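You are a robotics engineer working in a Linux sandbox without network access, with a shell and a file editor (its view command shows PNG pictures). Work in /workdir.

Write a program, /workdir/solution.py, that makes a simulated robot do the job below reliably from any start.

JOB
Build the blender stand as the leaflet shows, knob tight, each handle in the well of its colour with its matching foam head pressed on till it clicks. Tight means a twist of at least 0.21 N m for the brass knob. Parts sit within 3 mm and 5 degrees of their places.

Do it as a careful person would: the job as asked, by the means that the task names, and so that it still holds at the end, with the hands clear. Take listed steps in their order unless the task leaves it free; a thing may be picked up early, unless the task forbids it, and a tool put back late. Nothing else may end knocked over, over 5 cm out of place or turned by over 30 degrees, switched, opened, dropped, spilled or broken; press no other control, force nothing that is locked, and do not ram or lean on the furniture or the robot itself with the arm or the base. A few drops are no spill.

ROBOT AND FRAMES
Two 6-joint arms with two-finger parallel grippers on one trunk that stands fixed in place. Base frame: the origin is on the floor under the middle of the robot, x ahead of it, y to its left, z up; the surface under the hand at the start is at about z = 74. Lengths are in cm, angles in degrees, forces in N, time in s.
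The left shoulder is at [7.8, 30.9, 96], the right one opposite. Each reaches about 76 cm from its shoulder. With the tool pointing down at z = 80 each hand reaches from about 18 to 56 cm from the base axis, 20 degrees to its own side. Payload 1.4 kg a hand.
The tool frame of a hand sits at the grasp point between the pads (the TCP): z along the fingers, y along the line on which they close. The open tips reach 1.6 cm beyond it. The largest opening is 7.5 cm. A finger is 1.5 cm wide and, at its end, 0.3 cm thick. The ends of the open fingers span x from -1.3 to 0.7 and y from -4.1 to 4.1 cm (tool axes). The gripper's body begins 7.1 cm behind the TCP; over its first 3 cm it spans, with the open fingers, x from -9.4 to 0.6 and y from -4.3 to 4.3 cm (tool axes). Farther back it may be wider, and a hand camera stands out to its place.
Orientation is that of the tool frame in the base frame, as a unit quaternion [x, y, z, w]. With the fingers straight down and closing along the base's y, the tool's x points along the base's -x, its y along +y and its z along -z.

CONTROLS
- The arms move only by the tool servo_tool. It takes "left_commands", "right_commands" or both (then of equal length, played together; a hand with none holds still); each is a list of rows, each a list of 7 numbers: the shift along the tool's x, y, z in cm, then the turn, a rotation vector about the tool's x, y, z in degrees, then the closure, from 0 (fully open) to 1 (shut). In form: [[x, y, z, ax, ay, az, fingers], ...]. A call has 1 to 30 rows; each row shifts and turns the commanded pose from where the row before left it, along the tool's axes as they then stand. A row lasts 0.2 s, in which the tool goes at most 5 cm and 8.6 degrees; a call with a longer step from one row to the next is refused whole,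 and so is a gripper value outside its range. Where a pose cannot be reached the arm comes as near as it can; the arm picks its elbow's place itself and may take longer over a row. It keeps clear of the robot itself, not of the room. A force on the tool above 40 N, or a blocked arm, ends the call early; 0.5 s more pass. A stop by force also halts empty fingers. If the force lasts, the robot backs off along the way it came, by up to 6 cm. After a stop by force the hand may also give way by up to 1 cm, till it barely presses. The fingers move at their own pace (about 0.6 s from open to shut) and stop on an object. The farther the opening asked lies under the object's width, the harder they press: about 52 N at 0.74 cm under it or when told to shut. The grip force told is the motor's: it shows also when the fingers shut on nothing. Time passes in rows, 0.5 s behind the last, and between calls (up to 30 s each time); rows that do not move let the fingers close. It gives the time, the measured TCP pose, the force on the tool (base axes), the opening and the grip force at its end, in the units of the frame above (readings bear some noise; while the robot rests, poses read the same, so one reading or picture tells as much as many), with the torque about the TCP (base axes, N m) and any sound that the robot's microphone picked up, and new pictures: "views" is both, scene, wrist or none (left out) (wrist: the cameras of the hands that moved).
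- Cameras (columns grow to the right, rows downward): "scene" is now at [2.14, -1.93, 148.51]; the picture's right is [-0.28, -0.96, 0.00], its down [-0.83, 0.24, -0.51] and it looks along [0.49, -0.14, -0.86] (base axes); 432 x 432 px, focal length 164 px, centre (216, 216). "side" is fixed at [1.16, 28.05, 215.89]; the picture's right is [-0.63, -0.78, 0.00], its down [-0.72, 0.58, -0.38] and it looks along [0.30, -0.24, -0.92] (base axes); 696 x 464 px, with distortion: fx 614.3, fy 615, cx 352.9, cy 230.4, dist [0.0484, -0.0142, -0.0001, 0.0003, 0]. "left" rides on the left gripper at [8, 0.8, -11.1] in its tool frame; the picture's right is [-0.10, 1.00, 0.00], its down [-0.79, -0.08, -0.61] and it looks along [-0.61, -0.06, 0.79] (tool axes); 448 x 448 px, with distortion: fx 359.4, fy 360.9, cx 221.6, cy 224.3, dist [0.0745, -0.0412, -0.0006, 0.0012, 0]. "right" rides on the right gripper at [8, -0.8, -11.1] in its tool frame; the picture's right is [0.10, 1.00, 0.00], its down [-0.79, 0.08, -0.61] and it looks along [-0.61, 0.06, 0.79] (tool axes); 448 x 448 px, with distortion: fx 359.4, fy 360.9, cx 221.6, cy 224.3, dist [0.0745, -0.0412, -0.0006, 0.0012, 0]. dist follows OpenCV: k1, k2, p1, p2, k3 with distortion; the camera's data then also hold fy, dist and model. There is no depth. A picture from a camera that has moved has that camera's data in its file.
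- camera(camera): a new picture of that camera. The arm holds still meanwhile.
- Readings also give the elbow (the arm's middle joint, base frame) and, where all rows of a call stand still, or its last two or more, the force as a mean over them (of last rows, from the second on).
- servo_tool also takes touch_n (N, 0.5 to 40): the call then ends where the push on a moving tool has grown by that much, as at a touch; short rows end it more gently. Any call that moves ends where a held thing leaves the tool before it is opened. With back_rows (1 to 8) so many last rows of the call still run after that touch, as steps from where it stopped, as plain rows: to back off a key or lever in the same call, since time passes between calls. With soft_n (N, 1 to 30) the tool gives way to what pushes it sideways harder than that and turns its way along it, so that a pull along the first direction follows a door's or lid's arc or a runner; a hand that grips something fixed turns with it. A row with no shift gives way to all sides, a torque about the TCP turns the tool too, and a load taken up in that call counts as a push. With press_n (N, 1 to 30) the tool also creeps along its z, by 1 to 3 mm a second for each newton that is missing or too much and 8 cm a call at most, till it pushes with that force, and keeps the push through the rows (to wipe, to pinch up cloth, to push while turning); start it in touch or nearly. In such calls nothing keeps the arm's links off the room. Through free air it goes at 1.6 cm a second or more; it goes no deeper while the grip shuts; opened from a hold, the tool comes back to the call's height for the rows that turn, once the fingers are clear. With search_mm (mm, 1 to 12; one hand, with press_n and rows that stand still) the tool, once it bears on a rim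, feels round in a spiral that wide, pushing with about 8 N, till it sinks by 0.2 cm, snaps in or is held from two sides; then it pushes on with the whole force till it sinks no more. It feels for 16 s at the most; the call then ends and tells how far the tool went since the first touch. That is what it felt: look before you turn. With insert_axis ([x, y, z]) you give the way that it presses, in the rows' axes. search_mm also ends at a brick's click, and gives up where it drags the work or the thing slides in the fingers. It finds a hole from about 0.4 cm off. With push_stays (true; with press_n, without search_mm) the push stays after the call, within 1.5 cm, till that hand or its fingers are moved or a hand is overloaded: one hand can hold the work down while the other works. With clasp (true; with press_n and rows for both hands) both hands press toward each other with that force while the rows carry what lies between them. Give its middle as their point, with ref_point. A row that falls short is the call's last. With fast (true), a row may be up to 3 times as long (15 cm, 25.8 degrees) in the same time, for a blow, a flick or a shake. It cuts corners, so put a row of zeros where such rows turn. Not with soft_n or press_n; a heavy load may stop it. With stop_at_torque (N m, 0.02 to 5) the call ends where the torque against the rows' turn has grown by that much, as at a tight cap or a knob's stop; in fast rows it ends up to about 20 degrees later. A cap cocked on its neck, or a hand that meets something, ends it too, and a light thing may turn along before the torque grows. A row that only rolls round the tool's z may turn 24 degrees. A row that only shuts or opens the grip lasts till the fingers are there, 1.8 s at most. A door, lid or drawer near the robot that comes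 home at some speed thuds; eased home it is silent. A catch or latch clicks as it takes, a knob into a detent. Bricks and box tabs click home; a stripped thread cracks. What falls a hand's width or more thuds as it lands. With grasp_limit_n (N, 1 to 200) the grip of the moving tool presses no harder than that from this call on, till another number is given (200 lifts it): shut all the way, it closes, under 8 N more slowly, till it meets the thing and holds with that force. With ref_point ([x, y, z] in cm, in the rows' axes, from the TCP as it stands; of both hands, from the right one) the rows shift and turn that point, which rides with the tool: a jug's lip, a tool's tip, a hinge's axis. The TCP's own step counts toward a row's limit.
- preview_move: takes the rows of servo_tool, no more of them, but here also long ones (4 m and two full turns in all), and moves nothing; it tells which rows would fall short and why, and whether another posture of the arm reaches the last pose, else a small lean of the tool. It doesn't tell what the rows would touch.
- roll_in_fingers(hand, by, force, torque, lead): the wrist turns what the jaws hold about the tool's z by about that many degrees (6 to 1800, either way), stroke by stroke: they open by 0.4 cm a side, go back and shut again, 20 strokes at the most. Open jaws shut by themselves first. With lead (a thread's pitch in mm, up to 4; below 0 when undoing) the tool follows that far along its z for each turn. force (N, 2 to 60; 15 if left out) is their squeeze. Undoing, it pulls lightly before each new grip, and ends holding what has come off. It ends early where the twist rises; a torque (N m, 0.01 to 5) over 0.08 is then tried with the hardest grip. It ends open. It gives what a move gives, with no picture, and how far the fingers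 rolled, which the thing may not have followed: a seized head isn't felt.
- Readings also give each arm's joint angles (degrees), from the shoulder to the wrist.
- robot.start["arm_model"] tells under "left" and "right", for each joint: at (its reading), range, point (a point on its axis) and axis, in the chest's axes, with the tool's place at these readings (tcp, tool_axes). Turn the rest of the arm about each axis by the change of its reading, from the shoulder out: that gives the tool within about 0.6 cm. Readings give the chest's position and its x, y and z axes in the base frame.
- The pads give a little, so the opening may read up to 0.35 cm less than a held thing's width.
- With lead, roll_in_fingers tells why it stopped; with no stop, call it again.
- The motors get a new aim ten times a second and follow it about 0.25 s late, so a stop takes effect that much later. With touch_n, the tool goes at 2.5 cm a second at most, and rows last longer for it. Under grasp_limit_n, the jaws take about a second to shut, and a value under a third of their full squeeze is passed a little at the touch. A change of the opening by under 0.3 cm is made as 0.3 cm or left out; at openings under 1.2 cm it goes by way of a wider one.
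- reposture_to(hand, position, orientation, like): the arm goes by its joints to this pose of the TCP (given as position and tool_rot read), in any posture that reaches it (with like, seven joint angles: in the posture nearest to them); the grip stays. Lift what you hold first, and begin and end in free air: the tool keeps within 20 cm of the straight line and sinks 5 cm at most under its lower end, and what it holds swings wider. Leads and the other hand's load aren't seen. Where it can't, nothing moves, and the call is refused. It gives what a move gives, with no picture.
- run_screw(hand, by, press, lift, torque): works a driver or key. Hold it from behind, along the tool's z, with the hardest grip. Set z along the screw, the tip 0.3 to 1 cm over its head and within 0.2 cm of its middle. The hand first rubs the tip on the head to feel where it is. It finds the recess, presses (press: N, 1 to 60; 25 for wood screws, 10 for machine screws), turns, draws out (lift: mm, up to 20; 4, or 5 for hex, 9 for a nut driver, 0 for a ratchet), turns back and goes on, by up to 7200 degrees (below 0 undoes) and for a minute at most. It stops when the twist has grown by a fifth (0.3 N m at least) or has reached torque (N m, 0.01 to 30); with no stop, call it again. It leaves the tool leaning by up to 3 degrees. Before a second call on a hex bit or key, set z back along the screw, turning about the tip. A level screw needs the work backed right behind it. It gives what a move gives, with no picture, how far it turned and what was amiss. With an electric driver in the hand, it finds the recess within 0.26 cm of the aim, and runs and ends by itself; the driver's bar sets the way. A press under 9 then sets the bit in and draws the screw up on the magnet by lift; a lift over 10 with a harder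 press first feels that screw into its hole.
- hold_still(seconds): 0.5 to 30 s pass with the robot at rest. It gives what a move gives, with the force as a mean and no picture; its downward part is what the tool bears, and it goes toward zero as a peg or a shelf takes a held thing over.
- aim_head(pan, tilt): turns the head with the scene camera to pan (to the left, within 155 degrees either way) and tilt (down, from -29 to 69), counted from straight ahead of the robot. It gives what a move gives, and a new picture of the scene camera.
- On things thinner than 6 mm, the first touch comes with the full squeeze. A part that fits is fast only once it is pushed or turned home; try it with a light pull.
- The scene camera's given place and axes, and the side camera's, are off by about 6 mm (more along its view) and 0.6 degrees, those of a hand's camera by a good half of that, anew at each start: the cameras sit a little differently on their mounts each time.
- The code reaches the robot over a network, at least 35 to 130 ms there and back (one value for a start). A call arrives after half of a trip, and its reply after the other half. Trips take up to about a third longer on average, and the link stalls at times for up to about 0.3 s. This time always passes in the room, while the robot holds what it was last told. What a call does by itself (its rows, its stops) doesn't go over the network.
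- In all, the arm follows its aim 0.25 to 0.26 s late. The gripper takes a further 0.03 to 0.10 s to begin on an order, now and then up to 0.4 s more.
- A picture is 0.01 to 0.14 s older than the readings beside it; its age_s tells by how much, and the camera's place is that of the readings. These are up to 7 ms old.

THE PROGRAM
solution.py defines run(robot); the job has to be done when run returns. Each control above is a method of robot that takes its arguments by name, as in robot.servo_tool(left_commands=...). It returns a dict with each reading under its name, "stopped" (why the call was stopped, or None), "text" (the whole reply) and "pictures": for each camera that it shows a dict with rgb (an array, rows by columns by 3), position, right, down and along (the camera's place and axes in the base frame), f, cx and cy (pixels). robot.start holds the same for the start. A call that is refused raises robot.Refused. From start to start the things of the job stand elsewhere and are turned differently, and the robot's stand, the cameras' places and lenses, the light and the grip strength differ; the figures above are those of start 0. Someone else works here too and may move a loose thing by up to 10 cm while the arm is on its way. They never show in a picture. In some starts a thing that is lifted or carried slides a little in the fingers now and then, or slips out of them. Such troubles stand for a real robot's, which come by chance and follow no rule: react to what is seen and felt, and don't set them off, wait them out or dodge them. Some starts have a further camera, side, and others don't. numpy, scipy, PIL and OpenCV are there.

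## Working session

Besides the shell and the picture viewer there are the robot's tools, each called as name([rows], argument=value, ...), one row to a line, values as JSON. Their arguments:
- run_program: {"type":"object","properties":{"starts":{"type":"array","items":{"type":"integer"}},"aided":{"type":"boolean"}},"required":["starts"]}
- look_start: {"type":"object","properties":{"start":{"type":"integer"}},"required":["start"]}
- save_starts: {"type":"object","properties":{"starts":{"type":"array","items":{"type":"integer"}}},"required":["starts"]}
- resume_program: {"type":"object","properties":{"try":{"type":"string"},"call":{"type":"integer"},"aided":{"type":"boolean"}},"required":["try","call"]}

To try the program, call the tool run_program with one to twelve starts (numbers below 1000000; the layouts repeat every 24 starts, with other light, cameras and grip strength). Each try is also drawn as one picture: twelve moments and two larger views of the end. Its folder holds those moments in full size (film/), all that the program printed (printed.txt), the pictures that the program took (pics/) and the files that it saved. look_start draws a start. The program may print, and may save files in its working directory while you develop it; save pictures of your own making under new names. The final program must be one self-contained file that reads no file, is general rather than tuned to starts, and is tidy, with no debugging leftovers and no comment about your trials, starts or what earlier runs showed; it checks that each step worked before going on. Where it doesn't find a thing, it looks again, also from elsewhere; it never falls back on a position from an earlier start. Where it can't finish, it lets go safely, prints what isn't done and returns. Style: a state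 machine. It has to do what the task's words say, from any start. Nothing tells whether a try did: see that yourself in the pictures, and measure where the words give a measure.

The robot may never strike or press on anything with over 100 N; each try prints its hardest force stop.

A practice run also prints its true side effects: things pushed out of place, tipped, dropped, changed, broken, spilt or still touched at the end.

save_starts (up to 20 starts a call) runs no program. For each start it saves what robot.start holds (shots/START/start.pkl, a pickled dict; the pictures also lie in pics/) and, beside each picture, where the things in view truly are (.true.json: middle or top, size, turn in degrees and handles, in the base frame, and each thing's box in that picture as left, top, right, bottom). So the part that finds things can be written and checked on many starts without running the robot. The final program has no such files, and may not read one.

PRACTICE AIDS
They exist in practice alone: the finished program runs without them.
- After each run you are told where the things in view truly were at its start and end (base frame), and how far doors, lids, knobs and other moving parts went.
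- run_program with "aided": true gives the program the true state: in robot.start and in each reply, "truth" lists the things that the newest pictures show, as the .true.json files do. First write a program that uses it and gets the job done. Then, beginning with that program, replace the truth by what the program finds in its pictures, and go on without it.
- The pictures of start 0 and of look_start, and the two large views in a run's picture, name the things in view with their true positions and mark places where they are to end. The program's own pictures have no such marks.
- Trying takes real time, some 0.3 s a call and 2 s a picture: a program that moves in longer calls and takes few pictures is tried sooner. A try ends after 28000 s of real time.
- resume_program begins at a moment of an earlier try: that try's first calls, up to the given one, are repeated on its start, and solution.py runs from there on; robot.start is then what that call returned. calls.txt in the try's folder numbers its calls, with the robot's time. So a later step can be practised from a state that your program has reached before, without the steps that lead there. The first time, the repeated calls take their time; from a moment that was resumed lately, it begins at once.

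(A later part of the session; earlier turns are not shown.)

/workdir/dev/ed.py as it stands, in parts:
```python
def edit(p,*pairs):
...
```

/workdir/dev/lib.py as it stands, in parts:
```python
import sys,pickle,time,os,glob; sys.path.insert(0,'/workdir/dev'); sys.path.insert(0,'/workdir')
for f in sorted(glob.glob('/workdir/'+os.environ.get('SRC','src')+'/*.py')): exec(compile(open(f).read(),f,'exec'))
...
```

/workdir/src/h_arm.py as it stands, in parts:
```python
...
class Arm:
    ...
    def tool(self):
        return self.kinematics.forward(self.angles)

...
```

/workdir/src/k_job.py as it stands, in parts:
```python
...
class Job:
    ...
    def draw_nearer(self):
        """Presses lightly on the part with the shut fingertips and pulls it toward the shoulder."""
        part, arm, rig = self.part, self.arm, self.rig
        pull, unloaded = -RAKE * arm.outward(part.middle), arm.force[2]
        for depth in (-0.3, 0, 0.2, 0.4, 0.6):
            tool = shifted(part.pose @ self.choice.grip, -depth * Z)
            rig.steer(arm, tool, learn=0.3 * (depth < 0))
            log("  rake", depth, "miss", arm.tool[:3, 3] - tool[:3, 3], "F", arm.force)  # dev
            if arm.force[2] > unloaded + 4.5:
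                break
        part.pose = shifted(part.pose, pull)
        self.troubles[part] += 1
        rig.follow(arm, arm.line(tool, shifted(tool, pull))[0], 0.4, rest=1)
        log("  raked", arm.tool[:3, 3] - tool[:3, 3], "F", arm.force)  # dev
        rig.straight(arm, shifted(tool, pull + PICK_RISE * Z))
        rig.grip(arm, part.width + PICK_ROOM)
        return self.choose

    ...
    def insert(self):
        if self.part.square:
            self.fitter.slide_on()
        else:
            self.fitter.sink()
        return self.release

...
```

```bash
cd /workdir && cat src/j_seat.py src/e_parts.py
```

```text
# ---------------------------------------------------------------------------------------------- putting a part in

FLEX = 0.022  # cm that the hand gives, unseen by the joints, for each newton
WELL_MOUTH = 0.7  # how high above its seat a handle stands if it misses its well
PITCH, TIGHT = 0.1, 0.35  # of the stud: cm a turn, and the twist in N m to which the knob is turned
PECKS = ((0, 0, 0), (0, 0, 0), (1, 0, 0), (-1, 0, 0), (0, 1, 2), (0, -1, -2), (0, 0, 0), (1.4, 1, -3), (-1.4, 1, 3),
         (1.4, -1, 3), (-1.4, -1, -3))  # where to try a mouth: ahead, to the left (in steps of PECK) and twisted
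PECK = 0.12


class Fitter:
    """Guides the part in one hand into its place, while the other hand's camera looks on."""

    def __init__(self, scout, arm, place):
        self.scout, self.rig, self.bench, self.arm = scout, scout.rig, scout.bench, arm
        self.part, self.aside, self.on_plate = arm.load.part, pose(), inverse(scout.bench.plate) @ place

    @property
    def place(self):
        return self.bench.plate @ self.on_plate

    def tool_for(self, rise):
        """The tool's pose that holds the part so high above its place."""
        return shifted(self.place @ self.aside, rise * Z) @ inverse(self.arm.load.pose)

    def rise(self):
        return (self.arm.tool @ self.arm.load.pose)[2, 3] - self.place[2, 3] + FLEX * max(self.arm.force[2] - 2, 0)

    def call_observer(self):
        """Brings the other hand's camera to look at the mouth of the place, across this hand's line of sight."""
        arm, part = self.arm, self.part
        observer, mouth = self.rig.other(arm), self.place[:3, 3] + part.entry * Z
        ahead = heading(mouth - (arm.tool @ arm.mount)[:3, 3])
        hiders = hand_shapes(self.tool_for(part.entry), arm.gap) + self.bench.hiders(("post", *part.mates))
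        arm.claims = [arm.angles_for(self.tool_for(rise)) for rise in (-0.5, part.entry / 2, part.entry + 4)]
        try:
            viewpoint = self.scout.viewpoint(observer, mouth, 27, 68, across(ahead), hiders,
                                             [mouth + 0.8 * Z, *(mouth + ring(1.2, 0.3, 4))])
        finally:
            arm.claims = []
        log("observer", wrap(heading(mouth - (viewpoint @ observer.mount)[:3, 3]) - ahead), (viewpoint @ observer.mount)[:3, 3] - mouth)  # dev
        self.scout.go(observer, viewpoint)

    def sight(self):
        """Looks at the held part and the stand, and notes how the part is held. Gives how far it is from its place."""
        arm, part, bench = self.arm, self.part, self.bench
        held, planned = (part.shape, arm.tool @ arm.load.pose), self.tool_for(0)
        views, slack = self.scout.anchored(self.rig.look(arm, self.rig.other(arm)), self.place[:3, 3] + part.entry * Z, [held])
        if part.kind == "handle":
            self.find_hole(views, slack, held)
        elif part.kind == "head":
            self.find_pin(views, slack, held)
        was = arm.tool @ arm.load.pose  # dev
        found = measure_held(bench, arm, views, [0.3, 0.3, 0.3, 3, 4, 3], slack)
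        show("sight", views, part.shape, found.pose, bench.hiders())  # dev
        log("  sight: change", step_to(was, found.pose), "share", found.share, found.count, "at", step_to(self.place, found.pose), slack)  # dev
        change = step_to(planned, self.tool_for(0))
        shift, angle = np.linalg.norm(change[:3]), np.linalg.norm(change[3:])
        cramped = angle > 3 and not np.isfinite(self.scout.planner.seat_costs(arm, part, self.tool_for(0)[None])[0])
        if shift > 1.8 or angle > 12 or cramped:
            raise Trouble(f"the {part.name} or the stand has shifted")
        return step_to(self.place, found.pose)

    def find_hole(self, views, slack, held):
        """A handle's place lies between its well and the hole in the disc, which has some play on the post."""
        bench, disc = self.bench, self.bench.parts["disc"]
        sights = [(view, hiders + [held]) for view, hiders in sights_of(bench, views, disc)]
        found = fit(sights, disc.shape, disc.pose, disc.pose, [0.03, 0.03, 0.03, 0.1, 0.1, 1], (5, 3, 2), slack)
        if found.share > 0.5:
            disc.pose = found.pose
        holes = apply(inverse(bench.plate) @ disc.pose, [well(colour) for colour in COLOURS])
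        self.on_plate[:2, 3] = (self.part.seat + holes[cdist(holes, [self.part.seat]).argmin()])[:2] / 2

    def find_pin(self, views, slack, held):
        """A head's place is on its handle, which may lean a little in its well."""
        bench, handle = self.bench, self.bench.parts[self.part.mates[0]]
        sights = [(view, hiders + [held]) for view, hiders in sights_of(bench, views, handle)]
        found = refit(sights, handle.shape, handle.pose, bench.seat(handle), [0.05, 0.05, 0.1, 1.5, 1.5, 0.01], slack)
        log("  handle", step_to(bench.seat(handle), found.pose)[:5], found.share, found.count)  # dev
        if found.share < 0.35:
            raise Trouble(f"the {handle.name} isn't seen in its well")
        handle.pose, top = found.pose, apply(found.pose, COLLAR_TOP * Z)
        self.on_plate[:3, 3] = np.minimum(apply(inverse(bench.plate), top), [np.inf, np.inf, self.part.seat[2] + 0.2])
        for k, sight in enumerate(sights):
            if slack[k] == UNANCHORED:
                slack[k] = anchor(sight, handle.shape, handle.pose, top)

    def lower(self, rise, step, limit=np.inf, learn=0.3):
        """Lowers the part in steps to a height above its place; tells whether it got there without pushing too hard."""
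        arm, start, foot = self.arm, self.rise(), self.arm.load.pose[:3, 3]
        for height in np.linspace(start, rise, math.ceil(abs(start - rise) / step) + 1)[1:]:
            self.rig.steer(arm, self.tool_for(height), foot, 0)
            log("   to %.2f" % height, step_to(shifted(self.place, height * Z), arm.tool @ arm.load.pose), "F", arm.force, "T", arm.torque, "rise", self.rise())  # dev
            if arm.force[2] > limit:
                return False
            if arm.force[2] < 4:
                arm.learn(self.tool_for(height), foot, learn)
        return True

    def touch_down(self):
        if self.lower(min(self.rise(), 1.2), 0.6, 14):
            self.lower(-0.9, 0.3, 6)

    def pecks(self, mouth):
        """Lifts the part clear of a mouth for one try after the other, each after a new look and a little aside."""
        ahead = about(Z, heading(self.place[:3, 3] - self.arm.kinematics.root) - heading(self.place[:3, 0]))
        for count, (x, y, twist) in enumerate(PECKS):
            self.aside = pose(ahead @ [x * PECK, y * PECK, 0], about(Z, twist * self.part.square))
            if count:
                log("  PECK", count)  # dev
                self.lower(mouth + 0.8, 0.6)
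                self.sight()
            yield count
        raise Trouble(f"the {self.part.name} doesn't go into its place")

    def enter(self, mouth, depth, limit):
        """Takes the part from above a mouth to a depth in it."""
        for _ in self.pecks(mouth):
            if self.rise() > mouth - depth and self.lower(mouth + 0.3, 0.3, limit):
                self.lower(mouth - depth - 0.6, 0.25, limit)
            if self.rise() < mouth - depth:
                break
        self.aside = pose(self.aside[:3, 3] / 2)

    def slide_on(self):
        """Takes a part with a square bore down the post."""
        self.enter(POST_TOP - self.part.seat[2], 0.7, 11)
        drop = self.part.drop(self.arm.tool[2, 2])
        self.lower(drop if drop else -0.3, 0.6, 12, 0.15)

    def sink(self):
        """Takes a handle through its hole in the disc and into its well."""
        self.enter(self.part.entry, 0.7, 7)
        self.lower(min(self.rise(), WELL_MOUTH + 0.7), 0.6, 9, 0.15)
        self.enter(WELL_MOUTH, 0.27, 7)
        self.lower(-0.5, 0.3, 6)

    def press_on(self):
        """Sets a head on its pin and presses it home."""
        arm, part = self.arm, self.part
        for count in self.pecks(part.entry):
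            if self.lower(min(self.rise(), part.entry + 0.3), 0.3, 6):
                self.lower(-0.4, 0.2, 5)
            unloaded = arm.aim
            try:
                self.press(10 + count / 2)
                if count > 2 and not part.fast and arm.force[2] > 25:
                    part.fast = (abs(self.sight()[:5]) < [0.25, 0.25, 0.15, 6, 6]).all()
            finally:
                self.rig.play(arm, arm.spread([arm.aim, unloaded], 0.4, 2))
            if part.fast:
                return

    def press(self, gentle):
        """Presses a head till it clicks. It would tip over on the pin's end, so there the push stays gentle."""
        arm, base, miss = self.arm, self.arm.aim, None
        for force in range(4, 52, 4):
            if self.part.fast or arm.force[2] > 30 or arm.force[2] > gentle and self.rise() > 0.45 and miss is None:
                return
            if arm.force[2] > gentle + 2 and miss is None:
                miss = self.sight()
                if miss[2] > 0.4 or np.hypot(*miss[:2]) > 0.2:
                    return
            self.rig.play(arm, [base + arm.push(force, arm.angles)])
            log("   press", force, step_to(self.place, arm.tool @ arm.load.pose), "F", arm.force, "gap", arm.gap, "rise", self.rise())  # dev


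class Turner:
    """Turns the knob on its stud, stroke by stroke."""

    def __init__(self, rig, planner, arm, tool):
        self.rig, self.arm, self.part = rig, arm, planner.bench.parts["knob"]
        self.axis, self.tool, self.yaw, self.turned = planner.bench.seat(self.part)[:3, 3], tool, 0.0, 0.0
        self.drags = [0.1]  # the twist that the joints' friction feigns
        yaws = np.arange(-60.0, 61, 5)
        tools = self.tools(yaws)
        free = planner.hold_costs(arm, tools, self.part.width + RELEASE_ROOM, 0, ("knob", *self.part.mates)) < 7
        blocked = np.r_[-65, yaws[~free & (yaws != 0)], 65]
        self.end, self.start = blocked[blocked < 0].max() + 5, blocked[blocked > 0].min() - 5
        log("  turner", self.start, self.end)  # dev
        if self.start - self.end < 10:
            raise Trouble("no room to turn the knob")

    def tools(self, yaws):
        return pose(self.axis - self.turned / 360 * PITCH * Z, about(Z, yaws)) @ pose(-self.axis) @ self.tool

    def twist(self):
        """The torque about the stud against the hand's turn."""
        return (self.arm.torque + np.cross((self.arm.tool[:3, 3] - self.axis) / 100, self.arm.force))[2]

    def swing(self, yaw, step, force=0, **options):
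        """Turns the hand about the stud. Pressing down with a force keeps the stand from turning along."""
        arm, yaws = self.arm, np.linspace(self.yaw, yaw, math.ceil(abs(yaw - self.yaw) / step) + 2)[1:]
        knots = arm.spread([arm.angles, *arm.kinematics.solve(self.tools(yaws))[0]], 1.0, step)
        aims = [aim + arm.push(force, angles) for aim, angles in zip([arm.aim] + arm.aims_for(knots[1:]), knots)]
        try:
            if force:
                self.rig.play(arm, aims[:1], 0)
            self.rig.play(arm, aims[1:], **options)
        finally:
            self.yaw = turn_of(arm.tool[:3, :3] @ self.tool[:3, :3].T)[2]

    def regrip(self, force):
        self.rig.play(self.arm, self.arm.aims_for(self.arm.angles_for(self.tools(self.yaw))[None]), 0)
        self.rig.grip(self.arm, self.part.width + RELEASE_ROOM, rows=1)
        self.swing(self.start, 7)
        self.arm.learn(self.tools(self.start), PAD, 0.3)
        self.rig.steer(self.arm, self.tools(self.start))
        self.rig.grip(self.arm, 0, force, rows=1)
        if not self.part.fills(self.arm.gap):
            raise Trouble("the fingers missed the knob")

    def stroke(self):
        """Turns on till the stroke ends; tells whether the twist has grown before that."""
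        start, stopped = self.yaw, False
        try:
            self.swing(self.end, 6, 12, stop_at_torque=0.16)
            self.drags.append(self.twist())
        except Stopped as stop:
            if "torque" not in str(stop):
                raise
            stopped = True
        self.turned += start - self.yaw
        self.part.fast = self.part.fast or self.turned > 180
        log("  stroke", self.turned, stopped, "twist", self.twist(), "F", self.arm.force, "miss", step_to(self.tools(self.yaw), self.arm.tool), "gap", self.arm.gap)  # dev
        return stopped

    def wring(self):
        """Turns on by small steps while pressing hard; tells whether the knob has got tight."""
        arm, press, drag, twists = self.arm, self.arm.push(26, self.arm.angles), max(np.median(self.drags), 0.1), [0]
        self.rig.play(arm, [arm.aim + press * share for share in (0.4, 0.7, 1)])
        for yaw in np.arange(self.yaw, max(self.end, self.yaw - 26), -0.7):
            aim, = arm.aims_for(arm.angles_for(self.tools(yaw))[None])
            self.rig.play(arm, [aim + press])
            twists.append(self.twist() - drag)
            if min(twists[-2:]) > TIGHT:
                break
        log("  wring", twists, "drag", drag, "F", arm.force, "turned", self.yaw - turn_of(arm.tool[:3, :3] @ self.tool[:3, :3].T)[2], "miss", step_to(self.tools(yaw), arm.tool))  # dev
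        self.rig.play(arm, [aim + press / 2, aim])
        self.yaw = yaw
        return min(twists[-2:]) > TIGHT or np.median(twists[-9:]) > 0.8 * TIGHT

    def tighten(self):
        """Runs the knob down with a light grip, and makes it tight with the hardest."""
        self.rig.grip(self.arm, 0, LIGHT_GRIP, rows=1)
        for _ in range(math.ceil(9 * 360 / (self.start - self.end)) + 8):
            if self.stroke():
                self.regrip(FULL_GRIP)
                if self.wring():
                    return
            self.regrip(LIGHT_GRIP)
        raise Trouble("the knob doesn't get tight")


# ---------------------------------------------------------------------------------------------- the parts

STEPS = ("spacer", "disc", "sleeve", "knob", "handle", "head")
WELL_RING, WELL_DEPTH, POST_TOP, STUD_TOP, COLLAR_TOP, PIN_TOP = 6.2, 0.45, 9.85, 10.95, 7.8, 8.45


def well(colour):
    return about(Z, 45 * COLOURS.index(colour)) @ X * WELL_RING


def petal(colour):
    """The edge of a well's coloured field, where it is clear of the plate's rim."""
    edge = math.degrees(math.asin(0.3 / 1.74))
    inner, outer = np.linspace(90 + edge, 270 - edge, 8), np.array([-90 - edge, -78, -56, 56, 78, 90 + edge])
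    outward = about(Z, np.r_[inner, outer, 90 + edge, -90 - edge]) @ X
    points = (np.r_[[WELL_RING] * 8, [7.94] * 6, 7.07, 7.07][:, None] * X
              + np.r_[[1.2] * 8, [1.5] * 6, 1.35, 1.35][:, None] * outward)
    spin = about(Z, heading(well(colour)))
    return Curve(points @ spin.T, outward @ spin.T, Z, colour, 0.9)


def bore(height, facing):
    """The mouth of a square bore."""
    outward = np.repeat(ring(-1.0, 0.0, 4), 6, 0)
    along = np.tile(np.linspace(-0.38, 0.38, 6), 4)[:, None] * np.cross(Z, outward)
    return Curve(height * Z - 0.52 * outward + along, outward, facing * Z, "bright", 0.9)


def handle_shape(colour):
    return Shape([lathed([(0.55, 0), (0.68, 0.15), (0.68, 5.5)], colour),
                  lathed([(0.68, 5.5), (1.26, 6.3), (1.26, 7.68), (1.16, COLLAR_TOP)], colour),
                  lathed([(0.36, COLLAR_TOP), (0.36, PIN_TOP - 0.33), (0.27, PIN_TOP - 0.12), (0.08, PIN_TOP)], "trim", 12)],
                 sheen=0.35)


def head_shape(colour):
    dome = [(1.4, 0.5), (1.4, 0.95), (1.31, 1.35), (1.1, 1.73), (0.78, 2.04), (0.38, 2.24), (0.01, 2.3)]
    return Shape([lathed(dome, colour, 24), lathed([(1.44, 0), (1.44, 0.55)], "trim")],
                 [circle(1.43, 0.55, colour, 48), circle(1.38, 0, colour, 32, facing=-1),
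                  circle(0.42, 0, "bright", 16, hole=True, facing=-1)])


PLATE = Shape([lathed([(9.5, -1.8), (9.5, 0)])],
              [petal(c) for c in COLOURS] + [circle(0.75, 0, c, 10, well(c), hole=True) for c in COLOURS]
              + [circle(9.5, 0, "bright", 80)])
FIELDS = {c: Shape([Piece(np.vstack([petal(c).points, petal(c).points - 0.1 * Z, unit(well(c)) * 9.5]))]) for c in COLOURS}
POST = Shape([Piece([(x * half, y * half, z) for half, z in ((0.5, 0), (0.5, POST_TOP - 0.35), (0.35, POST_TOP))
                     for x in (-1, 1) for y in (-1, 1)], "white"),
              lathed([(0.25, POST_TOP), (0.25, STUD_TOP)], "white", 12)])
SPACER = Shape([lathed([(1.4, 0), (1.4, 3.4)], "wood")], [bore(3.4, 1), bore(0, -1)])
SLEEVE = Shape([lathed([(1.1, 0), (1.1, 4.0)], "white")], [bore(4.0, 1), bore(0, -1)])
KNOB = Shape([lathed([(1.48, 0.4), (1.48, 1.55), (1.2, 2.0)], "shining brass"), lathed([(1.0, 0), (1.0, 0.4)])],
             [circle(1.2, 2.0, "shining brass", 48, contrast=0)], sheen=0.5)
DISC = Shape([lathed([(7.5, 0), (7.5, 0.6)], "wood", 72), lathed([(1.6, 0.6), (1.6, 2.4)], "wood")],
             [bore(2.4, 1)] + [circle(0.75, 0.6, "bright", 14, well(c), hole=True) for c in COLOURS])


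def petals_seen(view, plate):
    """The camera's pose mended so that the coloured fields near the plate's rough pose fall on the plate."""
    spots, pixels = [], []
    for colour in COLOURS:
        spot = apply(plate, unit(well(colour)) * 7.65)
        guess = view.project(spot)
        size = np.linalg.norm(view.project(spot + view.pose[:3, 0]) - guess)
        _, _, stats, middles = cv2.connectedComponentsWithStats((view.mask(colour) > 127).astype(np.uint8))
        misses = np.linalg.norm(middles[1:] - guess, axis=1) + 1e3 * (stats[1:, 4] < size ** 2)
        if len(misses) and misses.min() < 2 * size:
            spots.append(unit(well(colour)) * 7.65)
            pixels.append(middles[1 + misses.argmin()])
    if len(spots) < 4:
        return plate

    def misses(step):
        return np.r_[(view.project(apply(nudged(plate, step), spots)) - pixels).ravel() / 2, step / [2, 2, 2, 4, 4, 6]]

    return nudged(plate, least_squares(misses, np.zeros(6), loss="cauchy").x)


class Part:
    """A loose part, round about its z axis.

    Its profile runs from the middle of its foot to that of its top: radius, height, and whether the stretch up to
    there is of its material. It is taken at the height grip, and may be set down by lean from upright. Its seat is
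    given in the plate's frame; from entry above that it may touch its mates, the things it goes onto.
    """

    def __init__(self, name, material, shape, profile, grip, lean, seat, entry, mates, square=False):
        self.name, self.material, self.shape, self.profile = name, material, shape, np.array(profile, float)
        self.grip, self.lean, self.seat, self.entry, self.mates, self.square = grip, lean, seat, entry, mates, square
        self.kind = name.split()[-1]
        self.step = STEPS.index(self.kind)
        self.radius, self.height = self.profile[:, :2].max(0)
        self.width = 2 * self.radius_at(grip)
        self.pose, self.last_seen, self.keyed = None, None, not square
        self.seated = self.fast = False  # seen in its seat; screwed or snapped on, so that it must not be lifted
        stations = []
        for low, high in zip(self.profile, self.profile[1:]):
            side = (high - low)[:2]
            count = math.ceil(np.linalg.norm(side) / max(1.3, self.radius / 2))
            for share in (np.arange(count) + 0.5) / count:
                r, z = low[:2] + side * share
                stations.append((r, z, *unit([side[1], -side[0]]), r * np.linalg.norm(side) / count, high[2]))
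        self.stations = np.array(stations)

    @property
    def middle(self):
        return apply(self.pose, self.height / 2 * Z)

    @property
    def outline(self):
        """Its shape without what depends on its spin."""
        return Shape(self.shape.pieces) if self.square else self.shape

    @property
    def known_shape(self):
        return self.shape if self.keyed else self.outline

    @property
    def reversible(self):
        return self.name in ("spacer", "sleeve")

    def lose(self):
        """It is no longer where it was."""
        if self.pose is not None:
            self.pose, self.last_seen = None, self.middle

    def fills(self, gap):
        """Whether fingers that are shut to a gap may be holding it."""
        return self.width - (1.5 if self.kind == "head" else 0.8) < gap < self.width + 0.4

    def radius_at(self, height):
        return np.interp(height, self.profile[1:-1, 1], self.profile[1:-1, 0])

    def depth(self, axes):
        """How far its lowest point lies under the middle of its foot when its axis points that way."""
        rise = np.asarray(axes)[..., 2:]
        return (self.profile[:, 0] * np.sqrt(np.maximum(1 - rise ** 2, 0)) - self.profile[:, 1] * rise).max(-1)

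    def stances(self):
        """Its pose, and the same end for end if that makes no odds."""
        return [self.pose] + [self.pose @ pose(self.height * Z, about(X, 180))] * self.reversible

    def drop(self, dip):
        """How far above its seat the post's tip stops a hand whose fingers dip so much (their z in the base frame)."""
        above = STUD_TOP + 0.5 - self.seat[2] - self.grip - (PAD_TO_RAIL / np.maximum(-dip, 0.1))
        return np.maximum(above, 0) * self.square

    def balls(self, place):
        """Balls (x, y, z, radius) that cover it."""
        if self.name == "disc":
            balls = np.insert(np.vstack([ring(6.5, 0.3, 24), ring(4, 0.3, 12), [[0, 0, 1]]]), 3, 1.2, axis=1)
        else:
            heights = np.linspace(0.7, self.height - 0.7, math.ceil(self.height))
            balls = np.c_[heights[:, None] * Z, self.radius_at(heights)]
        return np.c_[apply(place, balls[:, :3]), balls[:, 3]]


def tube(radius, height):
    return [(0, 0, 0), (0.58, 0, 0), (radius, 0, 1), (radius, height, 1), (0.58, height, 1), (0, height, 0)]


def all_parts():
    """The loose parts, in the leaflet's order."""
    disc = [(0, 0, 1), (7.5, 0, 1), (7.5, 0.6, 1), (1.6, 0.601, 1), (1.6, 2.4, 1), (0, 2.4, 1)]
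    knob = [(0, 0, 1), (1.48, 0, 1), (1.48, 1.95, 1), (0, 1.95, 1)]
    handle = [(0, 0, 1), (0.68, 0, 1), (0.68, 5.5, 1), (1.25, 6.3, 1), (1.25, 7.8, 1), (0.4, 7.8, 1), (0, PIN_TOP, 0)]
    head = [(0, 0, 0), (0.45, 0, 0), (1.44, 0, 1), (1.42, 0.55, 0), (1.38, 1.1, 1), (1.1, 1.73, 1), (0.55, 2.18, 1), (0, 2.3, 1)]
    parts = [Part("spacer", "wood", SPACER, tube(1.4, 3.4), 2.3, 15, 0 * Z, STUD_TOP, ("post",), True),
             Part("disc", "wood", DISC, disc, 1.85, 0, 3.4 * Z, STUD_TOP - 3.4, ("post",), True),
             Part("sleeve", "white", SLEEVE, tube(1.1, 4.0), 2.6, 10, 5.8 * Z, STUD_TOP - 5.8, ("post",), True),
             Part("knob", "brass", KNOB, knob, 1.1, 25, 9.8 * Z, STUD_TOP - 9.8, ("post", "sleeve"))]
    parts += [Part(f"{c} handle", c, handle_shape(c), handle, 6.9, 0, well(c) - WELL_DEPTH * Z, 4 + WELL_DEPTH, ())
              for c in COLOURS]
    parts += [Part(f"{c} head", c, head_shape(c), head, 0.9, 25, well(c) + (COLLAR_TOP - WELL_DEPTH) * Z,
                   PIN_TOP - COLLAR_TOP, (f"{c} handle",)) for c in COLOURS]
    return {part.name: part for part in parts}
```

```bash
cd /workdir && cat src/f_bench.py src/g_find.py
```

```text
# ---------------------------------------------------------------------------------------------- the bench

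MAP_LOW, MAP_HIGH, MAP_STEP = np.array([-30.0, -56.0]), np.array([30.0, 56.0]), 0.4
RACK_TOP, CLOTH_TOP, UNKNOWN_TOP = 77.0, 79.0, 86.0
RACK_HALF = np.array([1.6, 10.3])
RACK = Shape([block((*-RACK_HALF, MAT_TOP - RACK_TOP), (*RACK_HALF, 0))])
BAR_FRONT, BAR_TOP = 16.5, 85.5  # the robot's own front bar
BAR = Shape([block((0, -45, TABLE_TOP), (BAR_FRONT, 45, BAR_TOP))])


def layers(views, points, kind):
    """A mask at some points as each picture has it, and whether that picture shows them."""
    pixels = [view.project(points) for view in views]
    return (np.array([sample(view.mask(kind), p) for view, p in zip(views, pixels)]),
            np.array([sample(view.free, p) > 0.99 for view, p in zip(views, pixels)]))


def agreed(views, points, kind):
    values, shown = layers(views, points, kind)
    return (values * shown).sum(0) / (shown.sum(0) + 0.2)


class Bench:
    """What stands on the table. Its maps lie in the frame in which the plate was first seen."""

    def __init__(self, plate):
        self.frame, self.plate, self.parts = plate, plate, all_parts()
        self.mat = np.array([[-22.0, -34.0], [12.0, 34.0]])
        self.leaflet = plate @ pose([13, 0, TABLE_TOP - PLATE_TOP], about(Y, 28))
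        self.clutter, self.racks = [(UNKNOWN_TOP, np.zeros(self.level(0).shape[:2]))], []

    def seat(self, part):
        return self.plate @ pose(part.seat)

    def move_stand(self, plate):
        """The plate has slid on the mat, with all that is on it."""
        for part in self.parts.values():
            if part.pose is not None and self.over_seat(part, part.pose):
                part.pose = plate @ inverse(self.plate) @ part.pose
        self.plate = plate

    def level(self, height):
        return apply(self.frame, level_grid(MAP_LOW, MAP_HIGH, height - self.frame[2, 3], MAP_STEP))

    def local(self, points):
        return apply(inverse(self.frame), points)

    def within_mat(self, points):
        """How far inside the mat's edge points lie."""
        p = self.local(points)[..., :2]
        return np.minimum(p - self.mat[0], self.mat[1] - p).min(-1)

    def floor(self, points, reach=0.0):
        """The height of what is under some points, or within a reach of them: the stand, the mat or the table."""
        out = np.linalg.norm(np.asarray(points)[..., :2] - self.plate[:2, 3], axis=-1) - reach
        return np.select([(out < 7.5) & self.parts["disc"].seated, out < 9.5, self.within_mat(points) > -reach],
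                         [DISC_TOP, PLATE_TOP, MAT_TOP], TABLE_TOP)

    def over_seat(self, part, place):
        """Whether a part at a pose stands in or on its seat, though maybe not all the way down."""
        miss = apply(inverse(self.seat(part)), apply(place, part.height / 2 * Z))
        return np.hypot(*miss[:2]) < 0.7 and slope_of(place) < 15 and miss[2] > 0

    def find_mat(self, views):
        light = ramp(agreed(views, self.level(MAT_TOP), "bright"), 0.3, 0.55)
        middle = np.rint(-MAP_LOW / MAP_STEP).astype(int)
        self.mat = np.zeros((2, 2))
        for axis, band in enumerate((light[:, middle[1] - 65:middle[1] + 65].T, light[middle[0] - 40:middle[0] + 25])):
            rise = np.convolve(np.median(band, 0), [1, 1, 0, -1, -1], "same")[3:-3]
            places = MAP_LOW[axis] + MAP_STEP * (np.arange(len(rise)) + 3)
            self.mat[:, axis] = places[(rise * (places < -10.5)).argmin()], places[(rise * (places > 10.5)).argmax()]

    def find_leaflet(self, views):
        """The leaning sheet behind the mat is the plane on which the pictures agree about its drawings."""
        across, up = np.meshgrid(np.arange(-36, 36, 0.4), np.arange(1, 17, 0.4))
        sheet = np.stack([0 * up, across, up], -1)

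        def place(x):
            return self.frame @ pose([x[0], 0, TABLE_TOP - self.frame[2, 3]], about(Z, x[2]) @ about(Y, x[1]))

        def discord(x):
            values, shown = layers(views, apply(place(x), sheet[:, 50:-50]), "drawing")
            mean = (values * shown).sum(0) / np.maximum(shown.sum(0), 1)
            return ((values - mean) ** 2 * shown).sum() / max((values ** 2 * shown).sum(), 1e-6)

        x = min(([self.mat[1, 0] + gap, 28, yaw] for gap in range(1, 12) for yaw in (-8, 0, 8)), key=discord)
        x = minimize(discord, x, method="Nelder-Mead",
                     options={"initial_simplex": x + np.r_[np.zeros((1, 3)), np.diag([0.6, 3, 3])], "xatol": 0.1}).x
        drawn = (agreed(views, apply(place(x), sheet), "drawing") > 0.4).sum(0)
        spread = np.cumsum(drawn) / max(drawn.sum(), 1)
        ends = across[0, np.searchsorted(spread, [0.03, 0.97]).clip(0, len(spread) - 1)]
        self.leaflet = place(x) @ pose(ends.mean() * Y)

    def find_racks(self, views):
        """The two racks are the bars of wood that stand out most from the mat."""
        points, self.racks = self.level(RACK_TOP), []
        wood = agreed(views, points - 0.2 * Z, "wood") * agreed(views, points - 0.2 * Z, "bright")
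        fill = (cv2.blur(wood, (51, 7)) - cv2.blur(wood, (51, 21))) * (self.within_mat(points) > 2)
        while len(self.racks) < 2 and fill.max() > 0.08:
            row, column = np.unravel_index(fill.argmax(), fill.shape)
            self.racks.append((RACK, pose(points[row, column], self.frame[:3, :3])))
            log("rack", self.local(points[row, column]), fill.max())  # dev
            fill[max(row - 9, 0):row + 10] = 0

    def find_cloth(self, views):
        """The cloth is a wide patch of colour beside the mat that belongs to no part."""
        points = self.level(76.5)
        taken = (agreed(views, points, "drawing") > 0.6) & (self.within_mat(points) < 0)
        taken &= (self.local(points)[..., 0] > self.mat[0, 0]) & (self.to_leaflet(points) > 1)
        for x, y, radius, _ in self.columns():
            taken &= np.hypot(points[..., 0] - x, points[..., 1] - y) > radius + 0.8
        taken = cv2.morphologyEx(taken.astype(np.uint8), cv2.MORPH_CLOSE, np.ones((3, 3), np.uint8))
        taken = cv2.morphologyEx(taken, cv2.MORPH_OPEN, np.ones((13, 13), np.uint8))
        self.clutter = [(CLOTH_TOP, cv2.distanceTransform(1 - taken, cv2.DIST_L2, 5) * MAP_STEP - 0.4)]

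    def oddness(self, view):
        """How much each pixel is colourless, and yet unlike the mat or the table that should be seen there."""
        pixels = np.indices(view.size[::-1] // 4)[::-1].reshape(2, -1).T * 4 + 1.5
        inward = self.within_mat(view.on_level(pixels, MAT_TOP)).reshape(view.size[::-1] // 4)
        inward = cv2.resize(inward, view.free.shape[::-1])
        _, saturation, raw = view.hsv()
        value = cv2.morphologyEx(raw, cv2.MORPH_CLOSE, np.ones((3, 3), np.uint8))
        odd = np.zeros_like(value)
        for region in (inward > 0.4, inward < -0.8):
            region = region & (view.free > 0)
            if region.any():
                usual = cv2.medianBlur(np.where(region, value, np.median(value[region])).clip(1, 255).astype(np.uint8), 51)
                odd += region * ramp(abs(np.log((value + 50) / (usual + 50.0))), 0.05, 0.25)
        return as_bytes(odd * ramp(saturation * raw, 35, 20))

    def to_leaflet(self, points):
        p = apply(inverse(self.leaflet), points)
        outside = np.stack([-p[..., 0], abs(p[..., 1]) - 22, p[..., 2] - 31], -1)
        return np.linalg.norm(np.maximum(outside, 0), axis=-1) + np.minimum(outside.max(-1), 0)

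    def allow_for(self, part):
        """A part may lean on the leaflet, but can't lie within it."""
        self.leaflet = self.leaflet @ pose(np.clip(part.width / 2 - self.to_leaflet(part.middle), 0, 2) * X)

    def columns(self, skip=()):
        """Upright columns (x, y, radius, top) that cover the stand and the parts."""
        x, y, z = self.plate[:3, 3]
        out = [(x, y, 9.5, z)] + [(x, y, 0.7, z + 9.9), (x, y, 0.3, z + 11)] * ("post" not in skip)
        for part in self.parts.values():
            if part.pose is None or part.name in skip:
                continue
            slope = math.sqrt(max(1 - part.pose[2, 2] ** 2, 0))
            if part.name == "disc":
                rings = [(7.5, 0.6), (1.6, 2.4)]
            elif slope * part.height < 0.7:
                rings = [(part.radius, part.height if part.pose[2, 2] > 0 else 0)]
            else:
                rings = [(part.radius_at(h), h) for h in np.linspace(0.4, part.height - 0.6, math.ceil(part.height))]
            for radius, height in rings:
                x, y, z = apply(part.pose, height * Z)
                out.append((x, y, radius, z + radius * slope))
        return np.array(out)

    def clearance(self, centres, radii, skip=(), floor=True):
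        """For each set of balls the least room they have from everything on the table, seen from above."""
        room = self.to_leaflet(centres)
        if floor:
            height = centres[..., 2] - np.where(self.within_mat(centres) > -0.5, MAT_TOP, TABLE_TOP)
            room = np.minimum(room, height + np.maximum(radii / 2, 0.5))
        cells = np.clip((self.local(centres)[..., :2] - MAP_LOW) / MAP_STEP + 0.5, 0, (MAP_HIGH - MAP_LOW) / MAP_STEP - 1)
        things = [(field[cells[..., 0].astype(int), cells[..., 1].astype(int)], top) for top, field in self.clutter]
        things += [(from_edge(*np.moveaxis(abs(apply(inverse(place), centres)[..., :2]) - RACK_HALF, -1, 0)), RACK_TOP)
                   for _, place in self.racks]
        low, high = centres.reshape(-1, 3).min(0) - 7, centres.reshape(-1, 3).max(0) + 7
        things += [(np.hypot(centres[..., 0] - x, centres[..., 1] - y) - radius, top)
                   for x, y, radius, top in self.columns(skip)
                   if top > low[2] and low[0] - radius < x < high[0] + radius and low[1] - radius < y < high[1] + radius]
        for aside, top in things:
            room = np.minimum(room, from_edge(aside, centres[..., 2] - top))
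        return (room - radii).min(-1)

    def hiders(self, skip=()):
        return [(POST, self.plate)] * ("post" not in skip) + [(PLATE, self.plate), (BAR, pose())] + self.racks + [
            (part.shape, part.pose) for part in self.parts.values() if part.pose is not None and part.name not in skip]


# ---------------------------------------------------------------------------------------------- finding the parts

SURE = 0.72  # a likeness that leaves no doubt


def dot(a, b):
    return (a * b).sum(-1, keepdims=True)


def rim_of(part, feet, axes, sight, side):
    """Points round the outline of a part at each of many poses, and the outward directions there."""
    angles = np.radians(np.arange(15, 360, 30))[:, None]
    outward = np.cos(angles) * side + np.sin(angles) * np.cross(sight, side)
    radial = unit(outward - dot(outward, axes) * axes)
    corner = (dot(outward, axes) * part.profile[:, 1] + dot(outward, radial) * part.profile[:, 0]).argmax(-1)
    rim = feet + axes * part.profile[corner, 1:2] + radial * part.profile[corner, :1]
    walls = part.stations[(part.stations[:, 2] > 0.9) & (part.stations[:, 0] > part.radius / 3)]
    for sign in (1, -1):
        rim = np.concatenate([rim, feet + axes * walls[:, 1:2] + sign * side * walls[:, :1]], 1)
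        outward = np.concatenate([outward, sign * side + 0 * walls[:, :1]], 1)
    return rim, outward


def likeness_in(view, part, feet, axes):
    """How well a picture shows a part at each of many poses, and how much of it is in view there.

    A coloured part has to fill its outline and no more. The white one is told by its edges and its shading.
    """
    feet, axes, white = feet[:, None], axes[:, None], part.material == "white"
    sight = unit(feet + axes * part.height / 2 - view.eye)
    side = unit(np.cross(axes, sight) + 1e-6)
    rim, outward = rim_of(part, feet, axes, sight, side)
    gap = 0.2 if white else 0.25 + part.radius / 30
    outside = view.project(rim + gap * outward)
    shown = sample(view.free, outside)
    count = 12 if white else 6
    r, z, across, along, area, coloured = np.repeat(part.stations, count, 0).T[..., None]
    angles = np.tile(np.arange(0.5, count) * 2 * np.pi / count, len(part.stations))[:, None]
    radial = np.cos(angles) * side + np.sin(angles) * np.cross(axes, side)
    normals, pixels = radial * across + axes * along, view.project(feet + axes * z + radial * r * (1 if white else 0.85))
    weight = (np.maximum(-dot(normals, sight), 0) * area)[..., 0] * sample(view.free, pixels)

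    def mean(values, weights=weight):
        return (values * weights).sum(1) / (weights.sum(1) + 1e-6)

    mask = view.mask(part.material)
    if white:
        value = view.mask("value")
        step = np.log((sample(value, view.project(rim - gap * outward)) + 0.08) / (sample(value, outside) + 0.08))
        seen, lit = 255 * sample(value, pixels), (0.6 + 0.4 * normals[..., 2]) * coloured[:, 0]
        bright, seen, lit = mean(seen), seen - mean(seen)[:, None], lit - mean(lit)[:, None]
        shading = mean(seen * lit) / np.sqrt((mean(seen ** 2) + (0.08 * bright) ** 2) * mean(lit ** 2) + 1e-6)
        score = (0.6 * shading + 0.5 * mean(np.tanh(abs(step) / 0.15), shown)) * mean(sample(mask, pixels))
        return score * ramp(bright, 50, 80), shown.mean(1)
    seen = sample(mask, pixels)
    behind_wood = sample(view.mask("wood"), pixels) * (1 - seen) * (part.kind == "handle")
    body = mean(1 - abs(seen - coloured[:, 0]), weight * (1 - 0.75 * behind_wood)) * ramp(mean(seen), 0, 0.2)
    return body * (1 - mean(sample(mask, outside), shown)), shown.mean(1)


def likeness(views, part, feet, axes):
    """The same over several pictures; a near one counts more."""
    total, weights = 0, 1e-3
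    for view in views:
        score, shown = likeness_in(view, part, feet, axes)
        weight = ramp(shown, 0.4, 1) * 30 / np.linalg.norm(feet - view.eye, axis=1)
        total, weights = total + score * weight, weights + weight
    return total / (weights + 0.12)


def on_bore(view, part, place):
    """A part's pose shifted onto the mouth of its bore in a picture, and how dark that is against all of its rim."""
    height = part.height * (apply(inverse(place), view.eye)[2] > 0)
    shifts = level_grid((-0.5, -0.5), (0.51, 0.51), 0, 0.05).reshape(-1, 1, 3)
    light = np.array([sample(view.mask("bright"), view.project(apply(place, ring(radius, height, 16) + shifts)))
                      for radius in (0.3, 0.5, 0.72, 0.9)])
    best = (light[2:] - light[:2]).sum((0, 2)).argmax()
    return place @ pose(shifts[best, 0]), 1 - light[0, best].mean() / (np.sort(light[2:, best].max(0))[1] + 1e-6)


def bore_seen(views, part, place):
    """Whether some pictures show the mouth of a part's bore."""
    middle = apply(place, part.height / 2 * Z)
    darks = [on_bore(view, part, place)[1] for view in views if abs(unit(view.eye - middle) @ place[:3, 2]) > 0.5]
    log("  bore", darks)  # dev
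    return max(darks, default=0) > 0.15


def best_views(views, point, count):
    """The nearest pictures that show a point."""
    showing = [view for view in views if sample(view.free, view.project(point[None])) > 0.99]
    return sorted(showing, key=lambda view: np.linalg.norm(view.eye - point))[:count]


def seeds(bench, views, part, near=None):
    """Spots where the pictures agree on a part's material, just above the table or at its top if it stands."""
    spots = []
    for height in (0.9, part.height - 0.8) if part.height > 3 else (0.9,):
        points = bench.level(0)
        points[..., 2] = np.maximum(bench.floor(points), MAT_TOP) + height
        allowed = (bench.local(points)[..., 0] > bench.mat[0, 0] - 5) & (bench.to_leaflet(points) > -0.5)
        if near is not None:
            allowed &= np.linalg.norm(points[..., :2] - near[:2], axis=-1) < 14
        field = agreed(views, points, "odd" if part.material == "white" else part.material)
        size = max(0.5, part.radius / 2) / MAP_STEP
        field = (cv2.GaussianBlur(field, (0, 0), size) - 0.8 * cv2.GaussianBlur(field, (0, 0), 3.5 * size)) * allowed
        peaks = (field >= cv2.dilate(field, np.ones((7, 7)))) & (field > 0.04)
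        spots += list(points[peaks][np.argsort(-field[peaks])[:12 if part.material in ("white", "wood") else 6]])
    return spots


def rest(bench, part, middles, axes):
    """The feet of a part that rests on what is under given middles."""
    feet = middles - axes * part.height / 2
    feet[:, 2] = bench.floor(middles) + part.depth(axes)
    return feet


def polish(bench, views, part, foot, axis, spread):
    """A random search near a pose: spread gives its steps along the table, upward, and of the axis."""
    rng = np.random.default_rng(0)
    middle = foot + axis * part.height / 2
    for scale in (1, 0.7, 0.45, 0.3):
        noise = rng.normal(size=(120, 6)) * np.array(spread)[[0, 0, 1, 2, 2, 2]] * scale
        noise[0] = 0
        middles, axes = middle + noise[:, :3], unit(axis + noise[:, 3:])
        feet = middles - axes * part.height / 2
        feet[:, 2] = np.maximum(feet[:, 2], bench.floor(middles, -1.5) + part.depth(axes) - 0.15)
        feet[:, 2] = np.minimum(feet[:, 2], bench.floor(middles, 1.5) + part.depth(axes) + 0.15)
        scores = likeness(views, part, feet, axes)
        best = scores.argmax()
        middle, axis = feet[best] + axes[best] * part.height / 2, axes[best]
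    return scores[best], feet[best], axis


def search_at(bench, views, part, seed, slopes):
    """The likeliest pose of a part through a spot, with its axis at one of some slopes from upright."""
    views = best_views(views, seed, 5)
    axes = np.vstack([about(Z, np.arange(0, 360, 20 if 0 < slope < 180 else 360)) @ about(Y, slope) @ Z
                      for slope in slopes])
    offsets = level_grid((-0.8, -0.8), (0.9, 0.9), 0, 0.4 if len(axes) < 5 else 0.8).reshape(-1, 3)
    slides = np.arange(-3, 3.1, 1.5) if part.height > 6 and len(axes) > 5 else np.zeros(1)
    a, o, s = np.indices((len(axes), len(offsets), len(slides))).reshape(3, -1)
    feet = rest(bench, part, seed + offsets[o] + axes[a] * slides[s, None], axes[a])
    scores = likeness(views, part, feet, axes[a]) + np.zeros(len(a))
    best = scores.argmax()
    if scores[best] < 0.25:
        return scores[best], feet[best], axes[a[best]]
    return polish(bench, views, part, feet[best], axes[a[best]], (0.3, 0.25, 0.15 * (len(axes) > 1)))


def slopes_of(part):
    """The slopes from upright at which a part may come to rest."""
    return [] if part.name == "disc" else [45, 90] if part.reversible or part.height > 6 else [45, 90, 135, 180]


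def search(bench, views, part, near=None):
    """The likeliest poses of a part in some pictures, as (score, pose), the best first."""
    def weighed(found, doubt):
        _, foot, axis = found
        place, middle = pose(foot, swing(Z, axis)), foot + axis * part.height / 2
        score = np.sum(likeness(best_views(views, middle, 6), part, foot[None], axis[None]))
        room = bench.clearance(middle[None, None], min(part.radius, 0.6), (part.name,), False)
        return score - doubt - 0.3 * (room[0] < -0.3), place

    spots = seeds(bench, views, part, near)
    found = [weighed(search_at(bench, views, part, seed, [0]), 0) for seed in spots]
    if slopes_of(part) and max([score for score, _ in found] + [0]) < SURE:
        found += [weighed(search_at(bench, views, part, seed, slopes_of(part)), 0.04) for seed in spots
                  if seed[2] < bench.floor(seed) + 2]
    return sorted(found, key=lambda option: -option[0])


def unexplained(bench, views, part):
    """The pictures without the other things that might hide a part or pass for it."""
    others = [(other.shape, other.pose) for other in bench.parts.values() if other is not part
                            and other.pose is not None and part.material in (other.material, "white")]
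    if part.material != "white":
        field = [(FIELDS[part.material], bench.plate)] if part.material in FIELDS and not bench.parts["disc"].seated else []
        return [view.without(others + field) for view in views]
    views = [view.without(others + bench.racks + [(PLATE, bench.plate), (POST, bench.plate)]) for view in views]
    for view in views:
        view.masks["odd"] = bench.oddness(view)
    return views


def take_stock(bench, views):
    """Maps the table and finds all parts on it: first the tall ones and those that leave no doubt."""
    bench.find_mat(views)
    bench.find_leaflet(views)
    bench.find_racks(views)
    bench.clutter = []
    parts = sorted(bench.parts.values(), key=lambda part: (part.name == "sleeve", -max(part.height, 2 * part.radius)))
    for least in (SURE, 0.2):
        for part in parts:
            if part.pose is None:
                found = search(bench, unexplained(bench, views, part), part)
                if found and found[0][0] > least:
                    part.pose = found[0][1]
                    log("found", part.name, found[0][0], part.middle, slope_of(part.pose))  # dev
            if part.name in ("disc", "spacer"):
                bench.find_cloth(views)
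```

```bash
cd /workdir && python3 - <<'E'
import sys
sys.path.insert(0,'/workdir/dev')
from ed import edit
edit('k_job.py', '''        for depth in (-0.3, 0, 0.2, 0.4, 0.6):
''', '''        for depth in np.arange(-0.3, 1.3, 0.3):
''', '''            if arm.force[2] > unloaded + 4.5:
''', '''            if arm.force[2] > unloaded + 4.5 or arm.tool[2, 3] - tool[2, 3] > 0.35:
''')
E
cat dev/mock.py | head -150; cat dev/sv.py; cat dev/t3.py
```

```text
# kinematic mock: exercises the motion/state code with perfect vision
import mos, lib
from mos import *
import random
G=lib.__dict__
s=int(sys.argv[1]); random.seed(s); FAIL=float(sys.argv[2]) if len(sys.argv)>2 else 0
start=pickle.load(open('/workdir/shots/%d/start.pkl'%s,'rb'))
class Robot:
    class Refused(Exception): pass
    def __init__(s):
        s.start=start; s.kin={h:Kinematics(h,start['arm_model'][h]) for h in HANDS}
        s.cmd={h:rd(start,h) for h in HANDS}; s.gap={h:7.5 for h in HANDS}; s.t=0; s.job=None; s.tq=0; s.n=0; s.miss=0
    def reply(s,views=False,stopped=None,text=''):
        r={'stopped':stopped,'text':text,'t':s.t,'pictures':{}}
        for h in HANDS:
            T=s.cmd[h].copy(); F=np.array([0,0,1.5]); j=s.job; tq=0
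            if j and j.fitter and j.arm.hand==h and j.arm.load:
                z=(T@j.arm.load.pose)[2,3]-j.fitter.place[2,3]
                floor=0.6-min(s.tq,2150)/3600 if j.part.kind=='knob' else 0.3 if j.part.kind=='head' and not getattr(j.part,'snapped',0) else 0
                if s.miss and np.linalg.norm((T@j.arm.load.pose)[:2,3]-j.fitter.place[:2,3])<1: floor=j.part.entry
                if z<floor:
                    T[2,3]+=floor-z; F[2]+=17*(floor-z)
                    if j.part.kind=='head' and F[2]>11 and floor<0.4 and floor>0: j.part.snapped=1; r['text']+=' sound: snap'
                if z>j.part.entry+0.6: s.miss=random.random()<FAIL
                if j.part.kind=='knob' and s.tq>2100: tq=0.5
            q,m=s.kin[h].solve(T)
            if m<-2.2: r['text']+=' out of reach'
            a=np.zeros(7); a[[0,1,3,4,5,6]]=q*s.kin[h].sign+[0,0,0,0,90,0]
            r.update({h+'_joint angles':a,h+'_position':T[:3,3],h+'_tool_rot':Rotation.from_matrix(T[:3,:3]).as_quat(),h+'_finger_gap':s.gap[h],h+'_wrist_force':F,h+'_ft_torque':[0,0,0.08+tq]})
            if views: r['pictures'][h]=start['pictures'][h]
        return r
    def aim_head(s,**k): r=s.reply(); r['pictures']['scene']=start['pictures']['scene']; return r
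    def reposture_to(s,hand,position,orientation,like): s.cmd[hand]=pose(position,Rotation.from_quat(orientation).as_matrix()); return s.reply()
    def servo_tool(s,views=None,stop_at_torque=None,**k):
        s.n+=1; stopped=None
        for h in HANDS:
            rows=k.get(h+'_commands')
            if not rows: continue
            assert len(rows)<=30
            for row in rows:
                assert np.linalg.norm(row[:3])<=5 and np.linalg.norm(row[3:6])<=8.6 and 0<=row[6]<=1
                old=s.cmd[h]; s.cmd[h]=nudged(old,np.array(row[:6])); s.t+=0.2
                s.gap[h]=7.5*(1-row[6]) if row[6]<1 else s.job.part.width-0.1
                if row[6]==1 and s.job.part.kind=='knob' and s.job.fitter and s.job.fitter.rise()<2:
                    s.tq-=turn_of(s.cmd[h][:3,:3]@old[:3,:3].T)[2]
                    if stop_at_torque and s.tq>2102: stopped='torque'; break
        s.t+=0.6
        return s.reply(views,stopped)
b0=PL[s][:2,3]; B=pose([round((b0[0]-46)/5)*5+46,round((b0[1]+2)/5)*5-2,76.6])
def take_stock(b,views):
    b.clutter=[]; b.mat=np.array([[-21.5,-34],[12.8,34]]); b.leaflet=B@pose([16.5,0,-2.6],about(Y,30))
    for n,(T,tilt,h) in true_parts(s,B).items():
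        if n not in b.parts: continue
        p=b.parts[n]; R_=T[:3,:3]@about(Y,tilt if tilt>35 else 0); p.pose=pose(T[:3,3]-R_[:,2]*p.height/2,R_)
    for p in b.parts.values():
        if p.pose is None: p.pose=pose(Planner(rob.job.rig,b).free_spots(p)[0])
def fit(sights,shape,start,pivot,sigma,spans=0,slack=0.05):
    assert len(np.ones(len(sights))*slack)==len(sights)
    return Fit(start,1.0,200,np.eye(6)*1e-4)
G.update(take_stock=take_stock,fit=fit,spot_plate=lambda *a:(B,8),sight_plate=lambda *a:None,calibrate=lambda *a:B,
  likeness=lambda v,p,f,a:np.ones(len(f)),keyed=lambda p,pl,v:pl,bore_seen=lambda *a:True,
  polish=lambda b,v,p,f,a,s:(1,f,a),search_at=lambda b,v,p,seed,sl:(1,p.pose[:3,3],p.pose[:3,2]) if p.pose is not None else (1,seed,Z))
Arm.push=lambda a,f,q: np.linalg.solve(a.kinematics.slopes(q,PAD)[1],[0,0,-f/17,0,0,0])
DEV['file']=open('/tmp/mock%d.txt'%s,'w')
rob=Robot(); job=Job(rob); rob.job=job
G['print']=lambda *a,**k: __builtins__.print(*a,**k) if k else (log('PRINT',*a),__builtins__.print(*a))
t0=time.time(); job.run(); __builtins__.print('sim',rob.t,'calls',rob.n,'cpu',time.time()-t0)
if len(sys.argv)>3: exec(open(sys.argv[3]).read())
"""sv.py RUN: saves the survey views of a run"""
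from replay import *
import lib
class Stop(BaseException): pass
def grab(run):
    def ts(bench,views):
        pickle.dump((bench.plate,[(v.rgb,v.gain,v.pose,v.focal,v.centre,v.dist,[([FINGERS[1],FINGERS[-1],RAIL].index(s),p) for s,p in v.hands]) for v in views]),open('/workdir/sv/%s.pk2'%run,'wb')); raise End()
    vars(lib)['take_stock']=ts; replay('/workdir/runs/'+run,10**9,10**9,quiet=True)
def views_of(run):
    B,V=pickle.load(open('/workdir/sv/%s.pk2'%run,'rb')); out=[]
    for rgb,gain,T,f,c,d,h in V:
        v=View(dict(rgb=rgb,right=T[:3,0],down=T[:3,1],along=T[:3,2],position=T[:3,3],f=f[0],fy=f[1],cx=c[0],cy=c[1],dist=d),gain)
        v.hands=[([FINGERS[1],FINGERS[-1],RAIL][k],p) for k,p in h]; v.cover(v.hands); out.append(v)
    return B,out
if __name__=='__main__': grab(sys.argv[1])
from mos import *
class R: pass
for s in map(int,sys.argv[1:]):
    r=R(); r.start=pickle.load(open('/workdir/shots/%d/start.pkl'%s,'rb')); rig=Rig(r)
    b0=PL[s][:2,3]; B=pose([round((b0[0]-46)/5)*5+46,round((b0[1]+2)/5)*5-2,76.6]); b=Bench(B); b.clutter=[]
    b.mat=np.array([[-21.5,-34],[12.8,34]]); b.leaflet=B@pose([16.5,0,-2.6],about(Y,30))
    f='/workdir/runs/008_start%d/bench.pkl'%s
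    if os.path.exists(f): d=pickle.load(open(f,'rb')); b.leaflet=B@inverse(d['plate'])@d['leaflet']; b.clutter=d['clutter']
    for n,(T,tilt,h) in true_parts(s,B).items():
        if n not in b.parts: continue
        p=b.parts[n]; p.keyed=tilt<25 or not p.square; R_=T[:3,:3]@about(Y,tilt if tilt>35 else 0); p.pose=pose(T[:3,3]-R_[:,2]*p.height/2,R_)
    P=Planner(rig,b); out=[]; t0=time.time()
    si=[p for p in b.parts.values() if P.shut_in(p)]
    for p in si:
        c=P.pick(p,True); c.arm.load=Load(p,inverse(c.grip)); pl,seat=P.put(c.arm,True); c.arm.load=None; out.append('EARLY %s c%.0f t%.0f'%(p.name,c.cost,angle_between((c.pose@c.grip)[:3,2],-Z))); p.pose=pose(pl[:3,3]*[1,1,0]+[0,0,74.8]) if slope_of(pl)<30 else pl; p.keyed=slope_of(pl)<30 or not p.square
    for n,p in b.parts.items():
        if p.pose is not None:
            try:
                c=P.pick(p)
                if c is None: bl=P.blocker(p); out.append('%s BLOCKED by %s'%(n,bl and bl.name)); p.pose=b.seat(p); continue
                c.arm.load=Load(p,inverse(c.grip)); pl,seat=P.put(c.arm); c.arm.load=None
                T=c.pose@c.grip; tilt=angle_between(T[:3,2],-Z)
                if c.cost>5 or not seat: out.append('%s %s c%.0f t%.0f%s'%(n,c.arm.hand[0],c.cost,tilt,'' if seat else ' DOWN%.0f'%angle_between(pl[:3,2],Z)))
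            except Trouble as e: out.append(str(e).upper())
        p.pose=b.seat(p); p.seated=True
    print(s,B[:2,3],'; '.join(out),'%.0fs'%(time.time()-t0),flush=True)
```

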